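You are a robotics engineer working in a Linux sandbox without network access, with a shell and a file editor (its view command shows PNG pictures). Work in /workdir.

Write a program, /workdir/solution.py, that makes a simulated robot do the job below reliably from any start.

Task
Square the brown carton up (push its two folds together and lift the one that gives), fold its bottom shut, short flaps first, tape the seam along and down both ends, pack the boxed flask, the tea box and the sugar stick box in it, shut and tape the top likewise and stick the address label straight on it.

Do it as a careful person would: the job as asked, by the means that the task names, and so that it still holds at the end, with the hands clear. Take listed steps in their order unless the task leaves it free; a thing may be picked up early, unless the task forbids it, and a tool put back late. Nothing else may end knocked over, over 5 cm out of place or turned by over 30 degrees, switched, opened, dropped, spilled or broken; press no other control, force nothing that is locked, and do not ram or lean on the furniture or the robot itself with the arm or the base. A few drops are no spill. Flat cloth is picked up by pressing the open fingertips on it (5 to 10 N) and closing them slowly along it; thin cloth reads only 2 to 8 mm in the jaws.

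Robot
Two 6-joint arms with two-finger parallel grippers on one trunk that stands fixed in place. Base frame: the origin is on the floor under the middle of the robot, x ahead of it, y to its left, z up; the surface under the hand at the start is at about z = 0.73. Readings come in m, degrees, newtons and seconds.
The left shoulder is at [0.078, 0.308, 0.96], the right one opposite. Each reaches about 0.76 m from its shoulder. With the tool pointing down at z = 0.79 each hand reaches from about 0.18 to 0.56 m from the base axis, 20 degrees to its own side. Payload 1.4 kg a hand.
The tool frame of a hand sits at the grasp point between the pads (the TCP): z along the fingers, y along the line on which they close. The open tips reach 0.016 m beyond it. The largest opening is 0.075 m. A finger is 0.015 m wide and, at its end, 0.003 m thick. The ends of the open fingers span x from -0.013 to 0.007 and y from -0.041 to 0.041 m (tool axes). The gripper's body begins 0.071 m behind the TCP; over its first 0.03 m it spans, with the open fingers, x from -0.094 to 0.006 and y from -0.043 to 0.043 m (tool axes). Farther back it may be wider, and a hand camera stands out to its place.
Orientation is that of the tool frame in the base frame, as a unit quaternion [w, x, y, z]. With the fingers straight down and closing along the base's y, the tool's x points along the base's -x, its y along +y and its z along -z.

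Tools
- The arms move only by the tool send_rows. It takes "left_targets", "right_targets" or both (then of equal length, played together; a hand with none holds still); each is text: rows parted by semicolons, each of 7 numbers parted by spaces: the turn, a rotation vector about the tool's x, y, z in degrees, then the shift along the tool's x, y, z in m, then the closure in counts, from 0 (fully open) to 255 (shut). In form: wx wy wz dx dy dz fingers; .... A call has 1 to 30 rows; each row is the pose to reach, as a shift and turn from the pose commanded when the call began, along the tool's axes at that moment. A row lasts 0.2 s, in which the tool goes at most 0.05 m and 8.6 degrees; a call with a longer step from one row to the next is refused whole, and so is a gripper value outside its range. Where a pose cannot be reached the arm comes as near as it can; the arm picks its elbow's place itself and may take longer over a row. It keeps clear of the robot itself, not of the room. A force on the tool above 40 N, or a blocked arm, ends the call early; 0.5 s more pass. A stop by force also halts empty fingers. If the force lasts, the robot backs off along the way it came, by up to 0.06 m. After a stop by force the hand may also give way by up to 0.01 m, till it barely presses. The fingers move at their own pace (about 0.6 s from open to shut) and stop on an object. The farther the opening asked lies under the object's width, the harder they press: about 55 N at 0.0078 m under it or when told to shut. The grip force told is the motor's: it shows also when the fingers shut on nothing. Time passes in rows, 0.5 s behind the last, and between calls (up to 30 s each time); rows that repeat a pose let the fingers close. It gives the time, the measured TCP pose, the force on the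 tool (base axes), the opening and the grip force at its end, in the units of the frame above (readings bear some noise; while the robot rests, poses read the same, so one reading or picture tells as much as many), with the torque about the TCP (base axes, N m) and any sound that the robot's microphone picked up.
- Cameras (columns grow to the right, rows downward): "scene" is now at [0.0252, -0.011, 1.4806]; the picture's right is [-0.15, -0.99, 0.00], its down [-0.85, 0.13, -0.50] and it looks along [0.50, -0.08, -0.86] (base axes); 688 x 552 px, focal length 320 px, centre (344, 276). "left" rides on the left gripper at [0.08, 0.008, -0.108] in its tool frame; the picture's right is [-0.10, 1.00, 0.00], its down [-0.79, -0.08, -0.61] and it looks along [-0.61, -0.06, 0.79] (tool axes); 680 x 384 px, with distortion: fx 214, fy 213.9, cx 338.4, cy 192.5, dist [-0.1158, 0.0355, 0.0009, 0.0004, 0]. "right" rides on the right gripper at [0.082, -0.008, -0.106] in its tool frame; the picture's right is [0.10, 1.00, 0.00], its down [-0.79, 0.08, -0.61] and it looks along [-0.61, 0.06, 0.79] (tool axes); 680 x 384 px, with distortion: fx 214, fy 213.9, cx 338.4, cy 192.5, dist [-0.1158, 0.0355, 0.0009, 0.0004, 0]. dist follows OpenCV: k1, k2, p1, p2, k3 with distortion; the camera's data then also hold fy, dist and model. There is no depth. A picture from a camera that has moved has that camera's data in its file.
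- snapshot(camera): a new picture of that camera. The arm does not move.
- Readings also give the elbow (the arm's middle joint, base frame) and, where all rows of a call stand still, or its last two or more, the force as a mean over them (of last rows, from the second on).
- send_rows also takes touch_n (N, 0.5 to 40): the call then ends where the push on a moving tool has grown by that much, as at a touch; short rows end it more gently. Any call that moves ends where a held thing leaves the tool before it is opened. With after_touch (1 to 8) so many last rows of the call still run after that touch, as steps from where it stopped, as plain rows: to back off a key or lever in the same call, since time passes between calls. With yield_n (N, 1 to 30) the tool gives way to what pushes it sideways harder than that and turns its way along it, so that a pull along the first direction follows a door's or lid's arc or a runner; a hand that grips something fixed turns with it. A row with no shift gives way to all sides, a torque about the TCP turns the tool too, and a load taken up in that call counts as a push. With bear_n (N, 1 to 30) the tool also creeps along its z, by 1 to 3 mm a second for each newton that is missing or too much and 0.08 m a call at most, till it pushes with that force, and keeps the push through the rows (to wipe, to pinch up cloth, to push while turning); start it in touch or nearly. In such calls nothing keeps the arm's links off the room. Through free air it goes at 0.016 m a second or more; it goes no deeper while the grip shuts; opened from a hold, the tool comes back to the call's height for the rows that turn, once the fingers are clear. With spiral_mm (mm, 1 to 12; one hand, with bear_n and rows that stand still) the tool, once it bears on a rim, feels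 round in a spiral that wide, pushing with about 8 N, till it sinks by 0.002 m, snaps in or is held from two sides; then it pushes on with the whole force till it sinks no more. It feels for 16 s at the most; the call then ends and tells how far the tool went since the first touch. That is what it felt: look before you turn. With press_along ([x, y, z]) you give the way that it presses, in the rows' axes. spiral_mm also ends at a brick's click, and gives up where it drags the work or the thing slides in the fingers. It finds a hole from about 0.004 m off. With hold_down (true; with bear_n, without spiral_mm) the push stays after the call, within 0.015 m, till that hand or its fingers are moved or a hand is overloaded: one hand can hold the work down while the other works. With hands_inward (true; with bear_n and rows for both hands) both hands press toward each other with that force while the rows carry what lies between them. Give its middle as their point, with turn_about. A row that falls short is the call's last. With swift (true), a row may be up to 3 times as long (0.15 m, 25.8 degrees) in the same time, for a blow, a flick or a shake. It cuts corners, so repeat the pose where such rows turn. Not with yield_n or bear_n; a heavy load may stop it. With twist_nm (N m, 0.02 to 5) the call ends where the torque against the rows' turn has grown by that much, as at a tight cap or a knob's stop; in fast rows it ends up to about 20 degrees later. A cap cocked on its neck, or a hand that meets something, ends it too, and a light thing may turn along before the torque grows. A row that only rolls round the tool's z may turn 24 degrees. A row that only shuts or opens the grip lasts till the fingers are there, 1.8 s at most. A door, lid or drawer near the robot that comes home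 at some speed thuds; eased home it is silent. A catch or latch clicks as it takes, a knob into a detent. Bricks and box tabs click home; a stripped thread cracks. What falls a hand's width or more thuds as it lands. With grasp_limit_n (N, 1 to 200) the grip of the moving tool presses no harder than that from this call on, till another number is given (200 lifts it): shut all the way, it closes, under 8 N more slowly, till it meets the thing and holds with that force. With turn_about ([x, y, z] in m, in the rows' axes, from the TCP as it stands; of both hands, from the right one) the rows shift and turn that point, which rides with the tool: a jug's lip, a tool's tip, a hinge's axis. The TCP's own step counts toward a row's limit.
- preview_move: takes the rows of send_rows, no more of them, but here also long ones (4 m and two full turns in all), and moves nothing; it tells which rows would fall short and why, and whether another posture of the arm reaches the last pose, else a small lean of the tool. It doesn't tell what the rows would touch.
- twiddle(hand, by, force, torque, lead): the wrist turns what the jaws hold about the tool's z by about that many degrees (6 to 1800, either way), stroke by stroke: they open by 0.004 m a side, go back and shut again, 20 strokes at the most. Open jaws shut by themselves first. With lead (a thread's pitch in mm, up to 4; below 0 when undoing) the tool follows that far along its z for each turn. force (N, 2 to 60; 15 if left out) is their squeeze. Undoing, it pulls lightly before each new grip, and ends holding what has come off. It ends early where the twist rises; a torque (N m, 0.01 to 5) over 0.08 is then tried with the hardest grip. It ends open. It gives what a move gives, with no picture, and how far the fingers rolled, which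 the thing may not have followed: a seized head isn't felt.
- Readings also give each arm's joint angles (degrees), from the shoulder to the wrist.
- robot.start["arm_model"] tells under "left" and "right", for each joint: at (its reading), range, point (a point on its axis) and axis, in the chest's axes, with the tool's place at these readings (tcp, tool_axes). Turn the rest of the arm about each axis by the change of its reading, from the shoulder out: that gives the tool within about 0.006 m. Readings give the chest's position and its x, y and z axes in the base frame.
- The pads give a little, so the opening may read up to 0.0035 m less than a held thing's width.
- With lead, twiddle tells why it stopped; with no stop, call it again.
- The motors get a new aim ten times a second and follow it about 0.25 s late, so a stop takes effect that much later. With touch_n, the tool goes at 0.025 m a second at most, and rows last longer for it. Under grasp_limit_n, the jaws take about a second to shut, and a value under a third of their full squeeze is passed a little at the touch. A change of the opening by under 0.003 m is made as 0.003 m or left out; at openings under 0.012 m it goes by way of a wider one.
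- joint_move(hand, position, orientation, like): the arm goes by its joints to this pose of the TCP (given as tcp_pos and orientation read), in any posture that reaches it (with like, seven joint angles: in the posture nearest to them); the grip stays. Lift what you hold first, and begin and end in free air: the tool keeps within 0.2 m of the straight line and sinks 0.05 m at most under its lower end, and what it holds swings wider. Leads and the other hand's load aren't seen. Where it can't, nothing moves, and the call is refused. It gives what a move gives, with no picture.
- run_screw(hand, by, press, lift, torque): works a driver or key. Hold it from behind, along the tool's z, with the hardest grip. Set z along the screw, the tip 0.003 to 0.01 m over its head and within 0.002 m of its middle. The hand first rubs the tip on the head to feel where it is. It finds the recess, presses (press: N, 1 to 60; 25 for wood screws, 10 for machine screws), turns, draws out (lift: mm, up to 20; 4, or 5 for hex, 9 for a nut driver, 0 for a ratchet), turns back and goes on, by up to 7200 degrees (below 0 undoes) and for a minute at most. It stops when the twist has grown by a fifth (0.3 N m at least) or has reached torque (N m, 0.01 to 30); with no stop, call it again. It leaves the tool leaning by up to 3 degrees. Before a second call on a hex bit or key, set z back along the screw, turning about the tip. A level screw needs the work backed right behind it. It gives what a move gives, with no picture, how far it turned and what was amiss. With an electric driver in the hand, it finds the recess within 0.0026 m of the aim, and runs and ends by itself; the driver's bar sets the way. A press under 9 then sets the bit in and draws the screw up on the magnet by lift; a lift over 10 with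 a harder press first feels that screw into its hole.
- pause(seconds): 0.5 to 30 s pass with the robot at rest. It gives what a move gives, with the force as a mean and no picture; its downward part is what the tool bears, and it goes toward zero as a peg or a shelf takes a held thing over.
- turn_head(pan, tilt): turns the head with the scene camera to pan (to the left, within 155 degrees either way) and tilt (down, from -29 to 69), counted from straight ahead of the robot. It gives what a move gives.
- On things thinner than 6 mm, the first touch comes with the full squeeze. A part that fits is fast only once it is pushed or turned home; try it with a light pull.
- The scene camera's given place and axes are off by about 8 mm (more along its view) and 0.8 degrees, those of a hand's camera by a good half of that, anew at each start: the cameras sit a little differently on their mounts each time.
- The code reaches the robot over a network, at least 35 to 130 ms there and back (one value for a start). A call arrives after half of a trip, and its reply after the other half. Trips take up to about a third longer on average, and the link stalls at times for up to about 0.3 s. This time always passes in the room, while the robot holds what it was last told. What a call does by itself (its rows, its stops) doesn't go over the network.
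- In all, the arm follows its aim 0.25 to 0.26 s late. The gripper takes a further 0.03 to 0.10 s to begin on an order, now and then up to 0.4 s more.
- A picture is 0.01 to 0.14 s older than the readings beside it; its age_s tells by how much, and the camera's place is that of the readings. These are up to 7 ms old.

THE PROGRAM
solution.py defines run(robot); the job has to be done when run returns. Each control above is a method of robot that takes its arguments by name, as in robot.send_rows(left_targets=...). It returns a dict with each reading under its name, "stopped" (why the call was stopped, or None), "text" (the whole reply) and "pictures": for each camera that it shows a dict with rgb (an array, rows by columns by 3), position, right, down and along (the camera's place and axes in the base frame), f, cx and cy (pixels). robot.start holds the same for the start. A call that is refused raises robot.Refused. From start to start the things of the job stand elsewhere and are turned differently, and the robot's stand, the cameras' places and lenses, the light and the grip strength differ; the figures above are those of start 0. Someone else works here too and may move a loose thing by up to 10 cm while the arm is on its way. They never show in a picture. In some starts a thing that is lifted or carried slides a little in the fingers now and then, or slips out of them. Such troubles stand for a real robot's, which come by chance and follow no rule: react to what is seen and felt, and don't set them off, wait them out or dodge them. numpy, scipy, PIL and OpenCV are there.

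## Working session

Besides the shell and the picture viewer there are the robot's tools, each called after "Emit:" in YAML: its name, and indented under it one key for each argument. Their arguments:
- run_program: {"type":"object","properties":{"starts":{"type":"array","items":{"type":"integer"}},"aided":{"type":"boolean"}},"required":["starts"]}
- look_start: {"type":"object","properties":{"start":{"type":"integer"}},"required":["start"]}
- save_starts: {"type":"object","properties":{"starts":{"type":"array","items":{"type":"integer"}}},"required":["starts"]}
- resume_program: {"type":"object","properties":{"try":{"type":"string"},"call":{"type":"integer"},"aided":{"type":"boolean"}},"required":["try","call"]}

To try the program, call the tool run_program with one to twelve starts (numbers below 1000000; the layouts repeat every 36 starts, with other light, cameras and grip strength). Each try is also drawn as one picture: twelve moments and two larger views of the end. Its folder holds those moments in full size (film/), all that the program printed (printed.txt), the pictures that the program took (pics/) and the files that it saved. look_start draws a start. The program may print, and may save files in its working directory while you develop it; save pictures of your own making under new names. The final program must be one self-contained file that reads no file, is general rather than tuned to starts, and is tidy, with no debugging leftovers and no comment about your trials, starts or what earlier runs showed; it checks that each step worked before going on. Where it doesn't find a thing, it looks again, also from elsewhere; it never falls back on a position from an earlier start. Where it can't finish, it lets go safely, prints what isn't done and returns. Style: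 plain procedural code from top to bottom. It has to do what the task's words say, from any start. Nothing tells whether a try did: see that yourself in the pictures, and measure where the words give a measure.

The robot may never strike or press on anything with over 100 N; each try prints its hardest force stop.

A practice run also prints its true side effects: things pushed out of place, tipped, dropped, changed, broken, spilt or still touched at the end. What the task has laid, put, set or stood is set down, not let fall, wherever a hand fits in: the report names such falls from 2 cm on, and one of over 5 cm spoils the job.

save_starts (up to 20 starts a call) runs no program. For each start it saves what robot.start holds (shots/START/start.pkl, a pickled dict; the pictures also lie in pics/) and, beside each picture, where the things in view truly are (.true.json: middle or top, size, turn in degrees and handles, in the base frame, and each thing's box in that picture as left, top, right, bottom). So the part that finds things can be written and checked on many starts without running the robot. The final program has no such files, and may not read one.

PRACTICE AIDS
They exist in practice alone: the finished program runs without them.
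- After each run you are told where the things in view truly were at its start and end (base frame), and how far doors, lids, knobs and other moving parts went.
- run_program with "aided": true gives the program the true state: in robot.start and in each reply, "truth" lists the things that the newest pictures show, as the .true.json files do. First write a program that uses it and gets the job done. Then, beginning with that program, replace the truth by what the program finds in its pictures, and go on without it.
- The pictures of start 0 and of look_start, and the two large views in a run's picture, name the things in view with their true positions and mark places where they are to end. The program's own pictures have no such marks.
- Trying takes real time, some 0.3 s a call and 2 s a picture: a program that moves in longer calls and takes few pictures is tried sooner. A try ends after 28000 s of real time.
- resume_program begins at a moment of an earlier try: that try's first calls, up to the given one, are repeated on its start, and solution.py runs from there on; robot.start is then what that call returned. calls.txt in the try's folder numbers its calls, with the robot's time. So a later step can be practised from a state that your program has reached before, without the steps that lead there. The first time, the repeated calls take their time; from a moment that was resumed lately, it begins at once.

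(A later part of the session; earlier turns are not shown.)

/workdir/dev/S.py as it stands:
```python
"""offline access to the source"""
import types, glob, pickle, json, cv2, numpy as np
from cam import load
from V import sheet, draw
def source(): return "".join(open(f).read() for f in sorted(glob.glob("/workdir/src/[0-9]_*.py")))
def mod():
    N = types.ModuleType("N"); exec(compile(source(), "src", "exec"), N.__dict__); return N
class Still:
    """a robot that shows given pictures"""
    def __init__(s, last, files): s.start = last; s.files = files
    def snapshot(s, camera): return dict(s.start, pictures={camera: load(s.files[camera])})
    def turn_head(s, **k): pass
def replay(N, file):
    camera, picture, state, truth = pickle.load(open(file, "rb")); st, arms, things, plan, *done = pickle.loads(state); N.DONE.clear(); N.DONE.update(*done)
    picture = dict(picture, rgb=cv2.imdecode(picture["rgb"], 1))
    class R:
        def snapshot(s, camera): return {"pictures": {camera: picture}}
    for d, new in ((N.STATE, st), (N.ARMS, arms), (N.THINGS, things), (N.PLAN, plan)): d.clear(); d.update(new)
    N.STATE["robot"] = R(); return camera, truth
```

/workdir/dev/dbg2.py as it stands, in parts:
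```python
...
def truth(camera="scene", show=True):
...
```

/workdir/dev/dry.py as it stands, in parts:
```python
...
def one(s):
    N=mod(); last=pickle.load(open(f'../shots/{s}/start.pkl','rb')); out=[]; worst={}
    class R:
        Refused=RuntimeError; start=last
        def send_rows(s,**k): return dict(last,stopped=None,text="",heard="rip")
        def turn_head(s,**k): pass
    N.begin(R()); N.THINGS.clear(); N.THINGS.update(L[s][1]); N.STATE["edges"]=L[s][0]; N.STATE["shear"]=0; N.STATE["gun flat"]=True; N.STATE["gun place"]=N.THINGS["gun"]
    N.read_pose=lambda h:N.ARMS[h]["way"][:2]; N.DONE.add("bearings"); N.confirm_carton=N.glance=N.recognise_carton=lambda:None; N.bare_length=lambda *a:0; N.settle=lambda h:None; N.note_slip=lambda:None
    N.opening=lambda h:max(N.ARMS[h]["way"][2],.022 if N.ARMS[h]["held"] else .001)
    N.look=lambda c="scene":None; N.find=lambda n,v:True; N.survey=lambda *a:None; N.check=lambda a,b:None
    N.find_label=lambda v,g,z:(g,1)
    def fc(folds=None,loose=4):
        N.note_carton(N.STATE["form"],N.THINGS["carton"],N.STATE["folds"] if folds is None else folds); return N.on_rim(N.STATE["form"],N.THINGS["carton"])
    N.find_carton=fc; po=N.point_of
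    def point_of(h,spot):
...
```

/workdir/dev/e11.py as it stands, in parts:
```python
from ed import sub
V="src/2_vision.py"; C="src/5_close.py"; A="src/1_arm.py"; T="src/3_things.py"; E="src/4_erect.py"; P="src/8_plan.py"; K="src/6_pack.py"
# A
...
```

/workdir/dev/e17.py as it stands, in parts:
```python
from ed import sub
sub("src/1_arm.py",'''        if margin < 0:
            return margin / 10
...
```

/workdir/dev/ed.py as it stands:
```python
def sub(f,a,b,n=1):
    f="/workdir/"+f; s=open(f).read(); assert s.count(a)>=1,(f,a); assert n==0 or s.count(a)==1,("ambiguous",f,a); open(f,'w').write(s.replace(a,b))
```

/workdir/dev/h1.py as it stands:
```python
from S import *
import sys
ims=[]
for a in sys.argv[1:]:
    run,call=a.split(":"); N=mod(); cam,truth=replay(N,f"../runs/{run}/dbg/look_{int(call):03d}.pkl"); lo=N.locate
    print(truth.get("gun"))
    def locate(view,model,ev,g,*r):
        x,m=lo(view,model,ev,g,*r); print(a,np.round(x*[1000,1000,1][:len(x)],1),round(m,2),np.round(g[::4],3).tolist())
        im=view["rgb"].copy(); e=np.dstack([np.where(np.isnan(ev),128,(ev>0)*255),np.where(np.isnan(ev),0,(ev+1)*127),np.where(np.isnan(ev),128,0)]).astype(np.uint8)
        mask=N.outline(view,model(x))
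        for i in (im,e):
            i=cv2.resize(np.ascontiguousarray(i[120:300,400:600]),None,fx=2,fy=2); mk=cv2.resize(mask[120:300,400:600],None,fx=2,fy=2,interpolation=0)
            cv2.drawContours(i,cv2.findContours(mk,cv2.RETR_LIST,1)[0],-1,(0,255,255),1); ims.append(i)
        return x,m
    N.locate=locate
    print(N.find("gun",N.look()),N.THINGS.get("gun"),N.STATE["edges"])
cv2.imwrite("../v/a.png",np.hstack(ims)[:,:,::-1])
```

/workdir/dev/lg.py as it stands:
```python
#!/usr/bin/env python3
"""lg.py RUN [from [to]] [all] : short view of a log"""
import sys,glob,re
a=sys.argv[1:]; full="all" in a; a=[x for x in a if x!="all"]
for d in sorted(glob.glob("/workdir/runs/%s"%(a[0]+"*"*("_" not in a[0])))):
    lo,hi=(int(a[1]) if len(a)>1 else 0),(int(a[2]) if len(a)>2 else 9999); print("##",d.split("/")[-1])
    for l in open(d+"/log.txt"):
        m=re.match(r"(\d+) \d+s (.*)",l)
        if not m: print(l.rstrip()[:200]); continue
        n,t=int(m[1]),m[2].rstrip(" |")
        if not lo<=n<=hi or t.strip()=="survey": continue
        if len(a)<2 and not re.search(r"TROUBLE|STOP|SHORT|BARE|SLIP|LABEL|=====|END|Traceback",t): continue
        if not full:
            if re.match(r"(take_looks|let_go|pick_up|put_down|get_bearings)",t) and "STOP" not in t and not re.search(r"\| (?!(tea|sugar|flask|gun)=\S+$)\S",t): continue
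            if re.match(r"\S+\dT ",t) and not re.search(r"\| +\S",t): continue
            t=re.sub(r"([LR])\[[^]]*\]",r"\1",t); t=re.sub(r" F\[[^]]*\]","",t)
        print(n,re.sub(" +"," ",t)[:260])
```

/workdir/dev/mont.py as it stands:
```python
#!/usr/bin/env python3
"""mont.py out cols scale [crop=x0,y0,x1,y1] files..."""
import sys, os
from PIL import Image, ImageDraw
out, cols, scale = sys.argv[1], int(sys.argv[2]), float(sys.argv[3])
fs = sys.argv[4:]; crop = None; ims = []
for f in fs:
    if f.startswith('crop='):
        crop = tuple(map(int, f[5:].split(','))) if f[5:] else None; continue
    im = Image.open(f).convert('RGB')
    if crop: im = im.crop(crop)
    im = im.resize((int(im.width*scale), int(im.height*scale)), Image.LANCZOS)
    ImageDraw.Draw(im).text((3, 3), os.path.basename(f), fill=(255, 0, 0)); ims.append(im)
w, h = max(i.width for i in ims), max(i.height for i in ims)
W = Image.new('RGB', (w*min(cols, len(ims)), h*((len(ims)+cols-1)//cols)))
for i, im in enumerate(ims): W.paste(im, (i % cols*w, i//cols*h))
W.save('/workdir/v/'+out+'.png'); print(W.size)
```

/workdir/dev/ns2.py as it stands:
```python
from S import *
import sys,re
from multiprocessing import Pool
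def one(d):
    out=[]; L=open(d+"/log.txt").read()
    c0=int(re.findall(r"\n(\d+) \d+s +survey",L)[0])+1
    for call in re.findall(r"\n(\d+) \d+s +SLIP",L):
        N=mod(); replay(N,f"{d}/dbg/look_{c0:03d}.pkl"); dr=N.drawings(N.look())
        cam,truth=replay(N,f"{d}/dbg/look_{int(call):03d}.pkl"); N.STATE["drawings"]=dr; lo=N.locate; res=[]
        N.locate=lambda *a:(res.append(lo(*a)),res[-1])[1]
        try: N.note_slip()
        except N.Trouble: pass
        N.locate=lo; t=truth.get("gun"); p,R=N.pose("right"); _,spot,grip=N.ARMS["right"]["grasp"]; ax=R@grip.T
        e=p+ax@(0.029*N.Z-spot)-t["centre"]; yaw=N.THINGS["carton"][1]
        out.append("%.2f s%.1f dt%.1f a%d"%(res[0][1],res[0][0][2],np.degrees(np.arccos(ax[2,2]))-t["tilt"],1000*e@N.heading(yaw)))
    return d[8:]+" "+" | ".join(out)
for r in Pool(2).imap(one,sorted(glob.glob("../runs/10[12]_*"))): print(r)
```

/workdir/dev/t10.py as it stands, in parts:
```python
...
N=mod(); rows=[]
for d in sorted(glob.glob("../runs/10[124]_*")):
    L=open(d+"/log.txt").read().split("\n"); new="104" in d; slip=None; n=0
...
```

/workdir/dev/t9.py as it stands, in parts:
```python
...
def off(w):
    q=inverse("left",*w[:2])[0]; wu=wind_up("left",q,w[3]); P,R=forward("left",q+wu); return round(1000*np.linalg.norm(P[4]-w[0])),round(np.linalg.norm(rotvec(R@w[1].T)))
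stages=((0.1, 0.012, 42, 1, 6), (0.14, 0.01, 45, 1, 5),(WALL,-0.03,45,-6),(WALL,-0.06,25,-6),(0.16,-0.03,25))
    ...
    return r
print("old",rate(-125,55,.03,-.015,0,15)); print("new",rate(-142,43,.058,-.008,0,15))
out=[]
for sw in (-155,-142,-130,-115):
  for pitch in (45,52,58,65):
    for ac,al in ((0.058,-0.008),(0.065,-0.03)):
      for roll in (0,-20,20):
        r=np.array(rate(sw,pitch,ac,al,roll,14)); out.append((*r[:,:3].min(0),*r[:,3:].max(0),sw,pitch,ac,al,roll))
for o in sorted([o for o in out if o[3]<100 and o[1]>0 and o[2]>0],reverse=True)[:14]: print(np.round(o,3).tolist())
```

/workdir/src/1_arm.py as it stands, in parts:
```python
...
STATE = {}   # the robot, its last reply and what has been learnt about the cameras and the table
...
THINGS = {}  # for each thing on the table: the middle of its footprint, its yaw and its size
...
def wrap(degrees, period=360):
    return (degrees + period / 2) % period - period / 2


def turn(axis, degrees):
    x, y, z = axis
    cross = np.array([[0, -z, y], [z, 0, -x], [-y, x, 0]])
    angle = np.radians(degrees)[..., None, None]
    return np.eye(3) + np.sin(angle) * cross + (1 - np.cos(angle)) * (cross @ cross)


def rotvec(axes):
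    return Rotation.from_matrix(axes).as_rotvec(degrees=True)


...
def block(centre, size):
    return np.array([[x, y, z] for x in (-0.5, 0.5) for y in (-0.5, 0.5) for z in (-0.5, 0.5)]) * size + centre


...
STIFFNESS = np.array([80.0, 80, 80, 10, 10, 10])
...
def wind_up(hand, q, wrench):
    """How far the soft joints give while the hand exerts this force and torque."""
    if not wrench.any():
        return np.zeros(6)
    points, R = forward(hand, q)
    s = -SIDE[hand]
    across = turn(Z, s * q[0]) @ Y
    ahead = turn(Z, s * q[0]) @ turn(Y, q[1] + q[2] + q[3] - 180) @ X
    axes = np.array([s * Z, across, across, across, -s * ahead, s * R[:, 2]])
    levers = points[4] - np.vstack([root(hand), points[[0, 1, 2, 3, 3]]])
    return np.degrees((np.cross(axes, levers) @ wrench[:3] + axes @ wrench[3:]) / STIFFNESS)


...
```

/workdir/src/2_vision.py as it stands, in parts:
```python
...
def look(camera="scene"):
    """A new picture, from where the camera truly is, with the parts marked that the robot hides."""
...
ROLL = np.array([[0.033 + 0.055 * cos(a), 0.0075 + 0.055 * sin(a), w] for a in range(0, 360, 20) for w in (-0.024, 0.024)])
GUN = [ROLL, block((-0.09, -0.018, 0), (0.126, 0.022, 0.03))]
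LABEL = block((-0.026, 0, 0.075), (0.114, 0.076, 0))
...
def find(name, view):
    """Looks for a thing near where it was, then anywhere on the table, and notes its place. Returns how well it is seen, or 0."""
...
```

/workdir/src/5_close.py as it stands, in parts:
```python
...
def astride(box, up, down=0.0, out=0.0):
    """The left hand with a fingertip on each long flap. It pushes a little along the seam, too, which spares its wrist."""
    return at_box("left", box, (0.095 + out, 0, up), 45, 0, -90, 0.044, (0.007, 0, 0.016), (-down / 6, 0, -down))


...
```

```bash
cd /workdir/dev; export OMP_NUM_THREADS=1 OPENBLAS_NUM_THREADS=1; python3 - <<'E'
s=open("t9.py").read()
s=s.replace("round(np.linalg.norm(rotvec(R@w[1].T)))","round(np.linalg.norm(rotvec(R@w[1].T)),1)").replace('print("old"','#print("old"').replace("roll,14)","roll,15)").replace("(45,52,58,65)","(43,48,53,58)").replace("(0,-20,20)","(0,-25,25)")
s=s[:s.index("for o in sorted")]+"""for o in sorted([o for o in out if o[0]>40 and o[1]>10 and o[2]>-1.5],key=lambda o:o[4])[:14]: print(np.round(o,3).tolist())
print("astride",[off(astride(b,0.004,15)) for b in boxes])
"""
open("t9.py","w").write(s)
E
python3 t9.py; for r in 104_start8 104_start9 104_start13 102_start25 102_start30; do echo $r; grep -E "end_strip|run_strip:1688" ../runs/$r/log.txt | grep -oE "(C|in)=\[[-0-9,]+\]" | tr '\n' ' '; echo; done
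```

```text
astride [(94, np.float64(17.6)), (95, np.float64(17.4)), (100, np.float64(17.3)), (106, np.float64(17.8)), (99, np.float64(17.6))]
[42.0, 21.0, -1.4, 123.0, 20.3, -130.0, 53.0, 0.058, -0.008, 0.0]
[70.0, 38.0, -0.8, 122.0, 20.6, -142.0, 43.0, 0.058, -0.008, -25.0]
[57.0, 27.0, -0.1, 126.0, 21.3, -130.0, 48.0, 0.058, -0.008, -25.0]
[65.0, 36.0, 0.0, 128.0, 21.7, -142.0, 43.0, 0.058, -0.008, 0.0]
[67.0, 48.0, -1.2, 137.0, 21.7, -142.0, 43.0, 0.065, -0.03, 0.0]
[54.0, 16.0, -0.4, 129.0, 21.7, -142.0, 48.0, 0.058, -0.008, 25.0]
[50.0, 22.0, 0.4, 131.0, 22.0, -130.0, 48.0, 0.058, -0.008, 0.0]
[65.0, 25.0, 1.0, 134.0, 22.7, -130.0, 43.0, 0.058, -0.008, -25.0]
[66.0, 46.0, -0.4, 137.0, 22.8, -130.0, 43.0, 0.065, -0.03, -25.0]
[43.0, 12.0, 1.0, 137.0, 23.0, -130.0, 48.0, 0.058, -0.008, 25.0]
[63.0, 16.0, 1.0, 136.0, 23.1, -142.0, 43.0, 0.058, -0.008, 25.0]
[48.0, 33.0, -0.7, 140.0, 23.1, -130.0, 48.0, 0.065, -0.03, 25.0]
[49.0, 13.0, -0.2, 140.0, 23.1, -115.0, 48.0, 0.065, -0.03, -25.0]
[64.0, 36.0, -0.9, 138.0, 23.2, -142.0, 43.0, 0.065, -0.03, 25.0]
astride [(94, np.float64(17.6)), (95, np.float64(17.4)), (100, np.float64(17.3)), (106, np.float64(17.8)), (99, np.float64(17.6))]
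104_start8
C=[427,-221,866,-27,90] 
104_start9
in=[478,-125,911,-30,0] in=[482,-128,911,-30,0] 
104_start13
C=[429,-221,866,-28,90] 
102_start25
in=[456,-101,911,-22,0] 
102_start30
C=[407,-204,866,-22,90] 
```

```bash
cd /workdir/dev; python3 - <<'E'
from ed import *
sub("src/1_arm.py",'''    """How far the soft joints give while the hand exerts this force and torque."""''','''    """How far the soft joints give while the hand exerts this force and torque. An arm that gives much more counts as blocked."""''')
sub("src/1_arm.py","""    return np.degrees((np.cross(axes, levers) @ wrench[:3] + axes @ wrench[3:]) / STIFFNESS)
""","""    give = np.degrees((np.cross(axes, levers) @ wrench[:3] + axes @ wrench[3:]) / STIFFNESS)
    return give * 18.5 / max(np.linalg.norm(give @ axes), 18.5)
""")
E
sed -n 110,223p ../src/4_erect.py; python3 lg.py 104_start13 | tail -12
```

```text
            rest(*HANDS)
            survey("flat")
    over_fold(*pop_open(THINGS["flat"]), 60)


def standing_up(form, start, goal, swing, k, pitch, flap, part, rise=0.0, back=0.0, width=0.0):
    """The right hand on the upper near flap of a lying carton, which is tipped by `k` about its far lower edge while that
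    edge slides `part` of the way. The hand is pitched by `pitch` and swung by `swing`, the flap raised by `flap`."""
    depth, _, high = LYING[form]
    high -= 0.004
    foot, yaw = blend((on_table(*start[0][:2]) + depth / 2 * heading(start[1]), start[1]), (goal[0] - high / 2 * heading(goal[1]), goal[1]), part)
    hinge = (depth - FLAP) * (sin(k) * Z - cos(k) * X) + high * (cos(k) * Z + sin(k) * X)
    p = foot + rise * Z + turn(Z, yaw) @ (hinge + 0.07 * (sin(flap) * Z - cos(flap) * X) + back * (sin(pitch) * Z - cos(pitch) * X))
    return way(p, turn(Z, yaw) @ turn(Y, pitch) @ tool(swing, 0, -90), width, 0.5 * Z * (k > 0))


def standing_ease(form, start, goal, things, first=0):
    """How well the right hand can stand the carton up, and its best swing for that."""
    stages = ((0, 34, 0, 0, 0, 0.045, 0.05), (0, 34, 0, 0), (42, 42, 42, 0.4), (64, 64, 64, 1, 0.008), (78, 66, 66, 1), (90, 54, 88, 1, 0.02, 0.035, WIDE))[first:]
    return max((ease("right", [standing_up(form, start, goal, swing, *stage) for stage in stages], things) - abs(swing - 20) / 300, swing)
               for swing in (0, 10, 20, 35))


def stand_up(goal):
    """Pinches the upper near flap and stands the carton on its far end. `goal` has the yaw of the way it tips."""
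    form, start = STATE["form"], find_carton()
    swing = standing_ease(form, start, goal, obstacles("carton"))[1]

    def at(*stage):
        return standing_up(form, start, goal, swing, *stage)

    travel("right", at(0, 34, 0, 0, 0, 0.045, 0.05))
    confirm_carton()
    move("right", at(0, 34, 0, 0, 0, 0, 0.05), *[at(0, 34, 5, 0, 0, 0, 0.014)] * 3, at(22, 34, 27, 0, 0, 0, 0.014), speed=0.1, grasp_limit_n=15)
    move("right", at(22, 34, 30, 0))
    check(opening("right") > 0.0015, "the flap isn't in the jaws")
    move("right", at(34, 34, 34, 0.1, 0.004), at(42, 42, 42, 0.4, 0.012), at(55, 55, 55, 0.8, 0.012), at(64, 64, 64, 1, 0.008), speed=0.12, spin=30)
    move("right", at(66, 66, 66, 1, -0.002), at(78, 66, 66, 1, -0.002), speed=0.06, spin=25)
    note_carton(*(("bottom up", goal) if form == "lying" else ("upright", (goal[0], goal[1] + 90))))
    move("right", *[at(78, 66, 72, 1, 0, 0, 0.02)] * 2, at(84, 64, 84, 1, 0, 0, 0.03), at(90, 62, 92, 1, 0, 0, 0.04),
         at(90, 62, 86, 1, 0, 0, WIDE), at(90, 54, 88, 1, 0.02, 0.035, WIDE), speed=0.06)
    rest("right")
    recognise_carton()


def stand_bottom_up():
    prepare()
    stand_up(PLAN["shut bottom up"])


HIGH_HOLD = ((0, 0.045, 0.035), (0, 0, 0.035, 3))
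LOW_HOLD = ((0, 0.028, 0.005), (0, 0, 0, 5))
TIPPING = ((10, 0, 0.005, 5), (25, 0, 0.005, 5), (45, 0, 0.005, 5), (60, 0, 0.012, 5), (90, 0, 0.04, 5))


def pivot(start, goal, k):
    """The spot under the pinch at the near end of the bottom-up carton, and the way to its far end, toward which it is tipped by `k`."""
    first, last = on_table(*start[0][:2]) + 0.1 * heading(start[1] + 90), goal[0] + 0.04 * heading(goal[1])
    return first + (last - first) * min(k / 70, 1), np.interp(k, (25, 70), (start[1] - 90, goal[1]))


def swept(start, goal):
    """Footprints of the lower part of the carton on its way."""
    stages = [(*pivot(start, goal, k), ahead) for k, ahead in ((15, 0.204), (30, 0.176), (50, 0.14), (70, 0.13))]
    return [(near + (ahead - 0.03) / 2 * heading(yaw), yaw, (ahead + 0.03, 0.177, 0.08)) for near, yaw, ahead in stages]


def tumbling(hand, start, goal, k, out=0.0, rise=0.0, push=0.0):
    """A hand's outer finger on a long wall at that pinch."""
    side, (near, yaw) = SIDE[hand], pivot(start, goal, k)
    outward = side * heading(yaw + 90)
    R = turn(Z, yaw) @ turn(Y, np.interp(k, (0, 90), (22, 84) if side > 0 else (44, 76)) - 90) @ turn(X, -side * 42) @ tool(0, 90)
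    tip = near + (0.2235 * sin(k) + 0.128 * cos(k) + rise) * Z + (0.0885 + out) * outward
    return way(tip - R @ [-0.003, side * WIDE / 2, 0.016], R, WIDE, -push * outward + 0.4 * Z * (k > 0), tip)


def tumbling_ease(start, goal, stages, things):
    return min(ease(hand, [tumbling(hand, start, goal, *stage) for stage in stages], things) for hand in HANDS)


def lay_on_end():
    """Lifts the near end of the bottom-up carton between both hands till it hangs, and sets it down on its far end.
    Where the hands have no room for that, they first slide it by a higher hold."""
    prepare()
    start, roomy, goal = find_carton(), PLAN["lift"], PLAN["on end"]

    def at(*stage, place=None):
        return lambda hand: tumbling(hand, place or start, goal, *stage)

    for hand in HANDS:
        travel(hand, at(*HIGH_HOLD[0])(hand))
    confirm_carton()
    if apart(start, roomy) > 0.01:
        both(at(0, 0.015, 0.035), at(*HIGH_HOLD[1]), at(*HIGH_HOLD[1], place=blend(start, roomy, 0.5)),
             *[at(0, out, 0.035, push, place=roomy) for out, push in ((0, 3), (0, 0), (0.04, 0))], speed=0.05)
        note_carton("bottom up", roomy, SHUT)
        start = find_carton()
    both(at(*LOW_HOLD[0]), at(0, 0.015), speed=0.12, grasp_limit_n=200)
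    trim(*HANDS)
    both(at(*LOW_HOLD[1]), speed=0.06)
    both(*[at(*stage) for stage in TIPPING], speed=0.08, spin=30)
    both(at(90, 0, -0.008, 5), speed=0.06)
    untrim(*HANDS)
    both(at(90), at(90, 0.02), at(90, 0.05, 0.03), speed=0.1)
    note_carton("on end", goal)
    rest(*HANDS)
    recognise_carton()


def stand_upright():
    prepare()
    stand_up((PLAN["pack"][0], PLAN["pack"][1] - 90))


323 TROUBLE command:213 the left arm doesn't reach
324 pack:1835T |L e[0,0,-8] r1 o53.2 | STOP the left arm doesn't reach
333 ===== 6 pack the flask real 699s
343 TROUBLE command:213 the left arm doesn't reach
344 pack:1835T |L e[1,2,-7] r1 o53.6 | STOP the left arm doesn't reach
353 ===== 6 pack the flask real 723s
363 TROUBLE command:213 the left arm doesn't reach
364 pack:1835T |L e[1,-1,-6] r0 o53.2 | STOP the left arm doesn't reach
373 ===== 6 pack the flask real 751s
383 TROUBLE command:213 the left arm doesn't reach
384 pack:1835T |L e[-1,-2,-10] r1 o53.2 | STOP the left arm doesn't reach
392 END real 775s
```

```bash
cd /workdir/dev; python3 lg.py 104_start13 | grep -n "=====\|STOP" | sed -n 5,9p | cut -c1-200; python3 lg.py 104_start13 278 304 all | cut -c1-230; echo; python3 lg.py 104_start19 | tail -22 | cut -c1-230
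```

```text
9:262 ===== 4 lay it on its end real 588s
10:278 ===== 5 stand it upright real 620s
11:287 stand_up:1290 |R e[0,0,0] r0 o0.0 | C=[454,-246,782,131,90] lt=22 thud STOP stopped in row 7 (right hand): the held thing left the tool; the commanded pose is now the measured one
12:292 ===== 6 pack the flask real 647s
14:304 pack:1835T |L e[-2,-3,-8] r1 o53.2 | STOP the left arm doesn't reach
## 104_start13
278  carton recognise_carton:853 on end 0.84 [441,-116] -0 sh2 upright:0.85 bottom up:0.80 on end:0.84
278 ===== 5 stand it upright real 620s
279  carton prepare:2079 on end 0.84 [441,-118] -1 sh2
280  plan 0.1s
281  carton stand_up:1278 on end 0.84 [441,-119] -1 sh2
282 stand_up:1284T |R[321,-117,999] e[-2,1,1] r1 F[-1,-2,-1] o49.7
284 stand_up:1286 |R[465,-123,1030] e[-1,-4,3] r1 F[2,1,0] o15.4 | C=[528,-196,862,-177,91] lt=-1
285 stand_up:1287 |R[469,-119,1037] e[1,0,7] r1 F[2,0,1] o3.5 | C=[532,-196,861,-178,90] lt=-4
286 stand_up:1289 |R[407,-87,1034] e[16,-11,29] r7 F[-1,-3,5] o9.8 | C=[383,-170,859,124,87] lt=7
287 stand_up:1290 |R[426,-111,957] e[0,0,0] r0 F[1,1,1] o0.0 | C=[454,-246,782,131,90] lt=22 thud STOP stopped in row 7 (right hand): the held thing left the tool; the commanded pose is now the measured one
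289 let_go:1040 |R[396,-105,1024] e[2,-1,-4] r1 F[0,-1,-1] o15.0
291 stand_back:2129T |R[203,-559,1023] e[3,1,3] r1 F[-1,2,-1] o74.9
292  carton recognise_carton:853 upright 0.80 [526,-194] 42 sh-3 err [7,-5] 1 upright:0.80 bottom up:0.79 on end:0.72 in=[519,-189,738,131,0]
292 ===== 6 pack the flask real 647s
293  carton prepare:2079 upright 0.81 [526,-194] 42 sh-2 err [7,-5] 1
294  plan 0.1s
296 pick_up:980T |L[591,220,840] e[0,1,0] r0 F[-6,-1,0] o74.9
297  find [flask 0.58 [583,238] 107 err [-2,7] -1]
298 pick_up:988 |L[590,221,824] e[2,0,4] r0 F[8,-1,-1] o74.9
299 pick_up:990 |L[587,221,780] e[-2,-1,0] r0 F[-1,-1,1] o74.9
300 pick_up:992 |L[587,220,776] e[-2,-1,-4] r0 F[-2,-1,0] o53.2
301 pick_up:998 |L[587,219,847] e[-2,-3,-8] r1 F[-8,0,-2] o53.2 | flask=[582,231,828,107,1]
302  find
302  find
302  find [gun 0.79 [420,-504] 67 err [-4,2] 3]
303  carton pack:1830 upright 0.87 [526,-193] 42 sh-2 err [7,-4] 1
303 TROUBLE command:213 the left arm doesn't reach
304 pack:1835T |L[587,219,847] e[-2,-3,-8] r1 F[-8,0,-2] o53.2 | STOP the left arm doesn't reach

234  BARE 22
236  BARE 0
252  SLIP [2,0,5] -2.3 err[5,-8,-14] tilt 90.4 err[8,-2,-12] tilt 92.7 true 91
276 run_strip:1688 |L e[0,0,0] r0 o0.0 |R e[-2,-1,0] r1 o21.9 | STOP stopped in row 8 (left hand): the arm was blocked (hand on something outside); the commanded pose is now the measured one
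290 ===== 3 shut and tape the bottom real 665s
294  BARE 22
296  BARE 2
312  SLIP [2,0,4] -2.4 err[5,-6,-6] tilt 89.8 err[8,0,-3] tilt 92.2 true 90
336 run_strip:1688 |L e[0,0,0] r0 o0.4 |R e[-1,1,5] r1 o21.9 | STOP stopped in row 8 (left hand): the arm was blocked (hand on something outside); the commanded pose is now the measured one
339 TROUBLE command:213 the right arm doesn't reach
340 put_down:1008T |R e[-1,1,4] r1 o21.9 | STOP the right arm doesn't reach
343 TROUBLE stand_back:2129 the right hand isn't free
353 ===== 3 shut and tape the bottom real 820s
357  BARE 22
359  BARE 0
373 start_strip:1637T |L e[2,-4,4] r2 o43.5 |R e[0,0,0] r0 o0.0 | gun=[620,-448,759,130,0] thud STOP stopped in row 10 (right hand): the held thing left the tool; the commanded pose is now the measured one
384 lead_gun:1063 |L e[5,-6,5] r3 o43.5 |R e[0,0,0] r0 o15.6 | gun=[609,-445,759,146,0] STOP stopped in row 6 (right hand): the held thing left the tool; the commanded pose is now the measured one
392 ===== 3 shut and tape the bottom real 896s
396  BARE 24
398  BARE 0
404 TROUBLE pick_up:986 the gun was moved
405 END real 912s
```

```bash
cd /workdir/dev; python3 lg.py 104_start19 366 406 all | cut -c1-200; python3 lg.py 104_start19 334 350 all | cut -c1-200; ls ../runs/104_start19/dbg/ | grep -E "^(37[3-9]|38|39|40).*jpg" | tr '\n' ' '; python3 mont.py a 3 1.5 crop=230,130,600,400 ../runs/104_start19/dbg/373_*.jpg ../runs/104_start19/dbg/385_*.jpg ../runs/104_start13/dbg/288_*.jpg
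```

```text
## 104_start19
366 pick_up:980T |L e[-3,1,-3] r1 F[-2,2,14] o43.5 |R[444,-572,817] e[1,-4,1] r1 F[-1,1,0] o74.9
367  find [gun 0.73 [431,-520] 74 err [-9,-4] 1]
368 pick_up:988 |L e[-3,1,-3] r1 F[-3,1,13] o43.5 |R[442,-570,797] e[0,-1,1] r0 F[-6,4,0] o74.9
369 pick_up:990 |L e[-3,1,-3] r1 F[-2,1,13] o43.5 |R[442,-569,757] e[0,-1,1] r1 F[-2,2,1] o74.9
370 pick_up:992 |L e[-3,1,-3] r1 F[-2,2,14] o43.5 |R[441,-567,756] e[-1,2,0] r0 F[3,-3,0] o21.9 | gun=[446,-517,759,72,0]
371 pick_up:998 |L e[-3,1,-3] r1 F[-3,2,15] o43.5 |R[440,-565,823] e[-2,3,-8] r1 F[-4,6,-5] o21.9 | gun=[445,-515,825,72,0]
372  find [sugar 0.00 ]
372  find
372  find [tea 0.00 ]
373 start_strip:1637T |L e[2,-4,4] r2 F[0,0,0] o43.5 |R[527,-483,1035] e[0,0,0] r0 F[-2,0,-1] o0.0 | gun=[620,-448,759,130,0] thud STOP stopped in row 10 (right hand): the held thing left the tool; th
375 start_strip:1651 |L[376,-93,933] e[-3,-1,-4] r1 F[2,-3,14] o43.5
376 let_go:1040 |L e[-3,0,-4] r1 F[0,0,14] o43.5 |R[510,-491,1105] e[12,-5,-3] r7 F[-2,1,-1] o15.0
378 start_strip:1653T |L e[-2,0,-4] r1 F[0,0,15] o43.5 |R[202,-561,1020] e[2,-1,0] r1 F[1,-1,1] o75.0
379  survey [gun 0.82 [585,-395] -90 err [-35,53] -40]
380 lead_gun:1058T |L e[-2,0,-4] r1 F[1,0,12] o43.5 |R[603,-371,830] e[36,-9,3] r9 F[-5,1,-1] o64.0
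381 lead_gun:1059 |L e[-2,0,-4] r1 F[0,0,13] o43.5 |R[565,-357,788] e[-1,-1,-1] r0 F[8,-2,0] o64.0
382 lead_gun:1061 |L e[-2,0,-4] r1 F[0,-1,14] o43.5 |R[568,-334,754] e[1,-1,-2] r0 F[8,-2,0] o64.0
383 lead_gun:1062 |L e[-2,0,-4] r1 F[0,0,14] o43.5 |R[564,-334,754] e[-3,-1,-2] r1 F[-4,0,1] o22.4 | gun=[625,-446,759,132,0] leaflet=[851,-334,863,-93,0]
384 lead_gun:1063 |L e[5,-6,5] r3 F[0,0,1] o43.5 |R[516,-362,756] e[0,0,0] r0 F[1,0,-2] o15.6 | gun=[609,-445,759,146,0] STOP stopped in row 6 (right hand): the held thing left the tool; the commanded
386 let_go:1040 |L[340,-73,991] e[-5,4,-12] r4 F[1,0,-1] o58.5
387 let_go:1040 |R[516,-396,824] e[0,1,-1] r0 F[-4,2,-1] o30.6
389 stand_back:2129T |L[201,561,1020] e[1,1,0] r0 F[1,1,1] o74.7
391 stand_back:2129T |R[202,-560,1020] e[2,0,0] r1 F[2,-3,2] o75.0
392  carton recognise_carton:853 bottom up 0.86 [470,-143] 62 sh-4 err [7,-4] -0 bottom up:0.82 bottom up:0.86
392 ===== 3 shut and tape the bottom real 896s
393  carton prepare:2079 bottom up 0.86 [470,-143] 62 sh-3 err [7,-4] -0
394  survey [gun 0.66 [564,-410] -68] [tea 0.74 [436,236] -21 err [1,2] -0] [sugar 0.82 [558,191] -40 err [3,2] -0]
394  plan lift=[500,-170]60(0.8) 0.2s
395  carton missing_tape:1731 bottom up 0.86 [470,-143] 62 sh-3 err [7,-4] -0
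396  BARE 24
397 missing_tape:1733T |R[642,-238,959] e[-4,0,2] r0 F[5,-1,1] o75.0
398  BARE 0
399 missing_tape:1735T |R[202,-560,1020] e[2,0,0] r1 F[1,-2,1] o75.0
401 pick_up:980T |R[529,-368,819] e[1,2,3] r0 F[-1,0,1] o75.0
402  find [gun 0.75 [606,-452] 150 err [-3,-8] 4]
403 pick_up:984T |R[200,-561,1021] e[0,-1,1] r0 F[1,-2,0] o75.0
404  survey [gun 0.79 [606,-443] 146]
404 TROUBLE pick_up:986 the gun was moved
405 END real 912s
## 104_start19
334 run_strip:1685 |R[296,-46,1100] e[-2,1,4] r1 F[2,0,3] o21.9 ro[97,2,14] | gun=[329,-73,1070,-31,89] rip
335 run_strip:1687 |L[507,-77,938] e[6,-3,6] r2 F[3,-2,4] o0.4 |R e[-2,1,4] r1 F[2,0,3] o21.9 | in=[463,-139,911,-28,0]
336 run_strip:1688 |L[509,-82,941] e[0,0,0] r0 F[-1,1,0] o0.4 |R e[-1,1,5] r1 F[1,0,0] o21.9 | STOP stopped in row 8 (left hand): the arm was blocked (hand on something outside); the commanded pose is
338 let_go:1040 |L[499,-33,985] e[-2,4,-15] r3 F[-6,2,-3] o15.4 |R e[-1,1,4] r1 F[-1,0,0] o21.9
339 TROUBLE command:213 the right arm doesn't reach
340 put_down:1008T |R[297,-46,1101] e[-1,1,4] r1 F[0,0,0] o21.9 | STOP the right arm doesn't reach
343 stand_back:2129T |L[203,562,1019] e[3,2,-1] r0 F[1,1,0] o74.7 |R e[-1,1,4] r1 F[0,-1,0] o21.9
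343 TROUBLE stand_back:2129 the right hand isn't free
346 put_down:1008T |R[431,-566,837] e[-2,0,2] r1 F[4,-4,-4] o21.9 | gun=[437,-511,843,73,2] snap
347  find [sugar 0.82 [558,190] -40 err [3,1] -0]
347  find
347  find [tea 0.74 [436,236] -21 err [1,2] 0]
348 put_down:1012 |R[434,-568,777] e[1,-1,1] r0 F[-3,3,-4] o21.9 | gun=[441,-514,784,73,2]
349 put_down:1016 |R[433,-570,753] e[0,-3,-3] r1 F[5,-6,0] o21.9 | gun=[440,-515,760,73,1]
350 put_down:1020 |R[433,-568,755] e[0,-1,-5] r1 F[3,-3,0] o46.7
374_scene_start_strip_1637T.jpg 379_scene_ready_gun.jpg 385_scene_lead_gun_1063.jpg 392_scene_recognise_carton.jpg 393_scene_prepare.jpg 394_scene_prepare.jpg 395_scene_missing_tape.jpg 396_scene_missing_tape.jpg 398_right_missing_tape.jpg 400_scene_ready_gun.jpg 402_right_pick_up.jpg 404_scene_pick_up.jpg 405_scene_trouble.jpg Traceback (most recent call last):
  File "/workdir/dev/mont.py", line 10, in <module>
    im = Image.open(f).convert('RGB')
         ~~~~~~~~~~^^^
    fp = builtins.open(filename, "rb")
FileNotFoundError: [Errno 2] No such file or directory: '../runs/104_start19/dbg/373_*.jpg'
```

```bash
cd /workdir/dev; export OMP_NUM_THREADS=1; python3 mont.py a 4 1.3 crop=250,110,600,380 ../runs/104_start19/dbg/379_*.jpg ../runs/104_start19/dbg/385_*.jpg ../runs/104_start19/dbg/394_*.jpg ../runs/104_start13/dbg/28[78]_*.jpg 2>&1 | tail -1; cp ../v/a.png ../v/b.png; sed -i 's/i\[120:300,400:600\]/i[130:280,380:530]/; s/mask\[120:300,400:600\]/mask[130:280,380:530]/' h1.py; python3 h1.py 104_start19:379 104_start19:394 | cut -c1-250
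```

```text
(1820, 351)
{'name': 'red tape gun', 'centre': [0.62, -0.448, 0.759], 'size': [0.307, 0.125, 0.058], 'yaw': 130.0, 'tilt': 0, 'foot_top_z': [0.73, 0.788], 'handles': [[0.693, -0.509, 0.759]], 'call': 379}
104_start19:379 [ 584.7 -395.2  269.8] 0.82 [[0.601, -0.426, 0.0], [0.601, -0.426, 180.0], [0.713, -0.249, 0.0], [0.713, -0.249, 180.0]]
0.8202698732973632 (array([ 0.58467184, -0.39524661,  0.73      ]), np.float64(-90.17568043296558), (0.307, 0.125, 0.058)) (np.float64(0.25187693590678517), np.float64(0.2992354210336362))
None
104_start19:394 [ 564.  -409.6  -68.2] 0.66 [[0.585, -0.395, -90.176]]
0.6611909316013805 (array([ 0.56398458, -0.40955936,  0.73      ]), np.float64(-68.21011537001299), (0.307, 0.125, 0.058)) (np.float64(0.25187693590678517), np.float64(0.2992354210336362))
```

View /workdir/v/b.png

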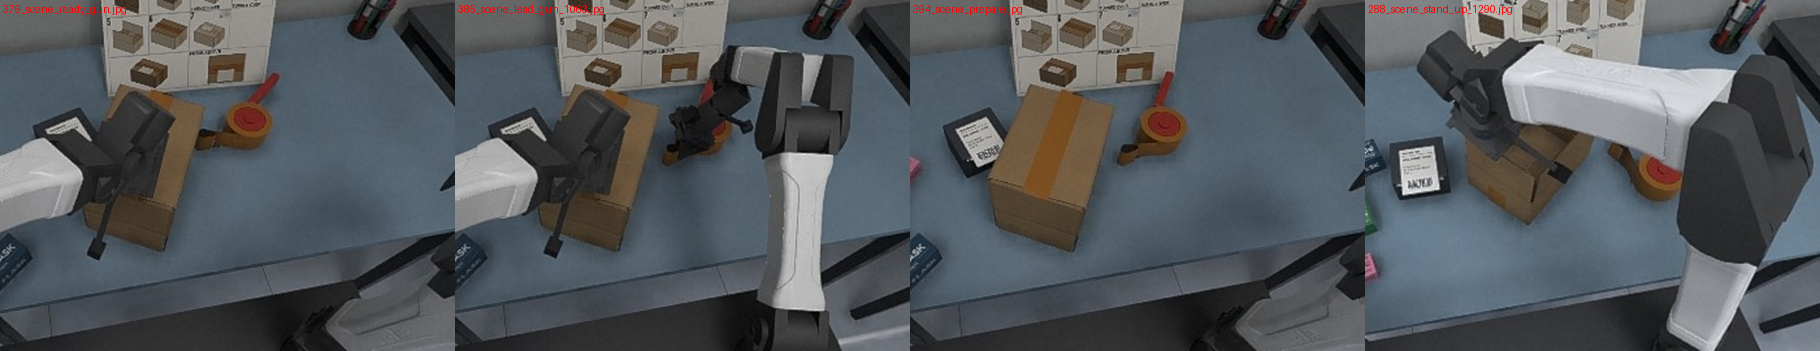

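View /workdir/v/a.png

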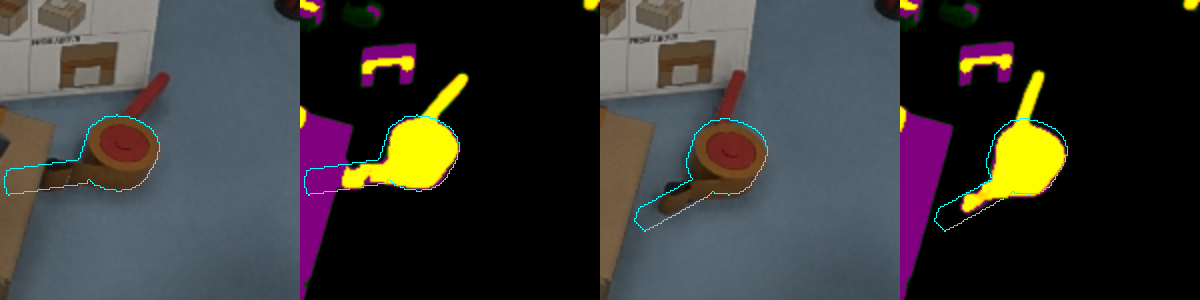

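```bash
cd /workdir/dev; export OMP_NUM_THREADS=1 OPENBLAS_NUM_THREADS=1; cat > g2.py <<'E'
"""gun finder over saved looks: cold and warm"""
from S import *
import sys,re
from multiprocessing import Pool
def one(d):
    out=[]; N=mod(); lastt=None
    for f in sorted(glob.glob(d+"/dbg/*_*.jpg")):
        m=re.search(r"(\d+)_(scene|right)_(prepare|ready_gun|return_gun|shift_gun|get_bearings|pick_up)\.jpg",f)
        if not m: continue
        try: cam,truth=replay(N,f"{d}/dbg/look_{m[1]}.pkl")
        except FileNotFoundError: continue
        t=truth.get("gun")
        if not t or t["centre"][2]>.79 or "edges" not in N.STATE or (cam=="scene" and m[3]=="pick_up"): continue
        key=(cam,*np.round(np.array(t["centre"])*100),round(t["yaw"]/5))
        if key==lastt: continue
        lastt=key; v=N.look(cam)
        for cold in ((0,1) if cam=="scene" else (0,)):
            if cold: N.THINGS.pop("gun",None)
            elif "gun" not in N.THINGS: continue
            s=N.find("gun",v); g=N.THINGS.get("gun")
            out.append((d[8:]+":"+m[1],cam,cold,s,N.STATE["gun flat"],t["tilt"],*((np.r_[N.turn(N.Z,-t["yaw"])[:2,:2]@(g[0][:2]-t["centre"][:2])*1000,N.wrap(g[1]-t["yaw"])]) if s else (0,0,0))))
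    return out
R=sum(Pool(2).map(one,sorted(glob.glob("../runs/10[124]_*"))),[])
for cam,cold in (("scene",0),("scene",1),("right",0)):
    A=[r for r in R if r[1]==cam and r[2]==cold]; good=[r for r in A if r[3] and r[4]==(r[5]<10) and np.hypot(r[6],r[7])<22 and abs(r[8])<8]
    G=np.array([[r[3],*r[6:]] for r in good]); print(cam,cold,len(good),"/",len(A),"match",np.percentile(G[:,0],[0,5,50]).round(2),"mean",G[:,1:].mean(0).round(1),"sd",G[:,1:].std(0).round(1))
    for r in [r for r in A if r not in good][:8]: print("   ",r[0],"%.2f"%r[3],r[4],r[5],np.round(r[6:]))
E
time python3 g2.py
```

```text
scene 0 73 / 73 match [0.76 0.78 0.79] mean [0.7 3.5 2.2] sd [1.5 2.8 1. ]
scene 1 92 / 93 match [0.77 0.78 0.79] mean [1.1 3.2 1.9] sd [1.9 3.1 1.3]
    104_start19:379 0.82 True 0 [ 63.  -7. 140.]
right 0 87 / 89 match [0.64 0.71 0.76] mean [1.  3.5 1.1] sd [6.3 3.3 1.2]
    101_start7:099 0.77 False 0 [36.  0.  0.]
    102_start30:143 0.76 False 0 [51. -2.  2.]
real	0m18.162s
user	0m28.634s
sys	0m2.148s
```

```bash
cd /workdir/dev; export OMP_NUM_THREADS=1 OPENBLAS_NUM_THREADS=1; cp ../src/2_vision.py /tmp/2v.py; python3 - <<'E'
from ed import *
sub("src/2_vision.py","""GUN = [ROLL, block((-0.09, -0.018, 0), (0.126, 0.022, 0.03))]""","""NOSE = np.array([[x, y, w] for x, y in ((0.075, 0.04), (0.06, 0.03), (0.152, -0.044), (0.14, -0.057)) for w in (-0.024, 0.024)])
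GUN = [ROLL, NOSE, block((-0.09, -0.018, 0), (0.126, 0.022, 0.03))]""")
E
python3 g2.py; python3 ns2.py | awk 'NF>1' | cut -c1-110; python3 h1.py 104_start19:379 104_start19:404 | cut -c1-100
```

```text
scene 0 73 / 73 match [0.68 0.71 0.74] mean [0.4 3.1 2.1] sd [1.3 2.8 1. ]
scene 1 84 / 93 match [0.69 0.72 0.75] mean [0.9 2.6 1.6] sd [2.  3.3 1.4]
    101_start22:488 0.65 False 0 [15. -3.  0.]
    101_start5:360 0.00 False 0 [0 0 0]
    101_start5:551 0.64 False 0 [19. -8.  0.]
    101_start7:226 0.00 False 0 [0 0 0]
    101_start7:425 0.56 False 0 [316. 187.  87.]
    101_start7:504 0.62 False 0 [ 17. -11.  -2.]
    102_start10:561 0.69 False 0 [41. -2.  4.]
    102_start34:274 0.64 False 0 [15. -5.  0.]
right 0 86 / 89 match [0.69 0.71 0.76] mean [0.2 3.3 0.9] sd [5.2 3.  0.9]
    101_start7:099 0.77 False 0 [36.  0.  0.]
    102_start30:143 0.76 False 0 [51. -2.  2.]
    104_start19:402 0.60 False 0 [  36.   58. -115.]
101_start22 0.89 s-1.8 dt1.0 a0 | 0.84 s-1.6 dt0.2 a1
101_start4 0.87 s-0.6 dt-0.3 a-1 | 0.85 s-2.1 dt1.3 a2 | 0.76 s-1.9 dt0.9 a2 | 0.75 s0.5 dt0.5 a1
101_start5 0.78 s-2.1 dt1.9 a7 | 0.80 s-2.4 dt2.3 a5 | 0.74 s-0.7 dt0.9 a2
101_start7 0.86 s-1.2 dt0.4 a3 | 0.83 s-2.4 dt2.2 a3 | 0.78 s-1.6 dt0.8 a3 | 0.70 s-6.5 dt0.3 a1
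102_start0 0.90 s-1.2 dt0.1 a1 | 0.78 s-6.1 dt1.0 a5
102_start10 0.85 s-1.2 dt1.6 a6 | 0.75 s-3.1 dt3.1 a8
102_start25 0.88 s-1.3 dt0.2 a0 | 0.88 s-1.5 dt0.4 a0
102_start30 0.85 s-1.1 dt1.8 a4 | 0.83 s0.7 dt-0.8 a0
102_start34 0.90 s-0.9 dt-0.4 a2 | 0.84 s-1.7 dt0.9 a4
102_start9 0.81 s-2.2 dt1.4 a3 | 0.70 s-2.1 dt1.2 a4 | 0.71 s-2.2 dt1.1 a3 | 0.69 s-2.0 dt1.0 a3 | 0.82 s-2.7 
{'name': 'red tape gun', 'centre': [0.62, -0.448, 0.759], 'size': [0.307, 0.125, 0.058], 'yaw': 130.
104_start19:379 [ 616.1 -450.9  132.2] 0.73 [[0.601, -0.426, 0.0], [0.601, -0.426, 180.0], [0.713, -
0.7268889932867907 (array([ 0.61605573, -0.45085552,  0.73      ]), np.float64(132.15464218331908), 
None
104_start19:404 [ 613.9 -449.2  146.1] 0.77 [[0.606, -0.452, 149.854]]
0.7705767904814853 (array([ 0.61387614, -0.44919439,  0.73      ]), np.float64(146.10937665190772), 
```

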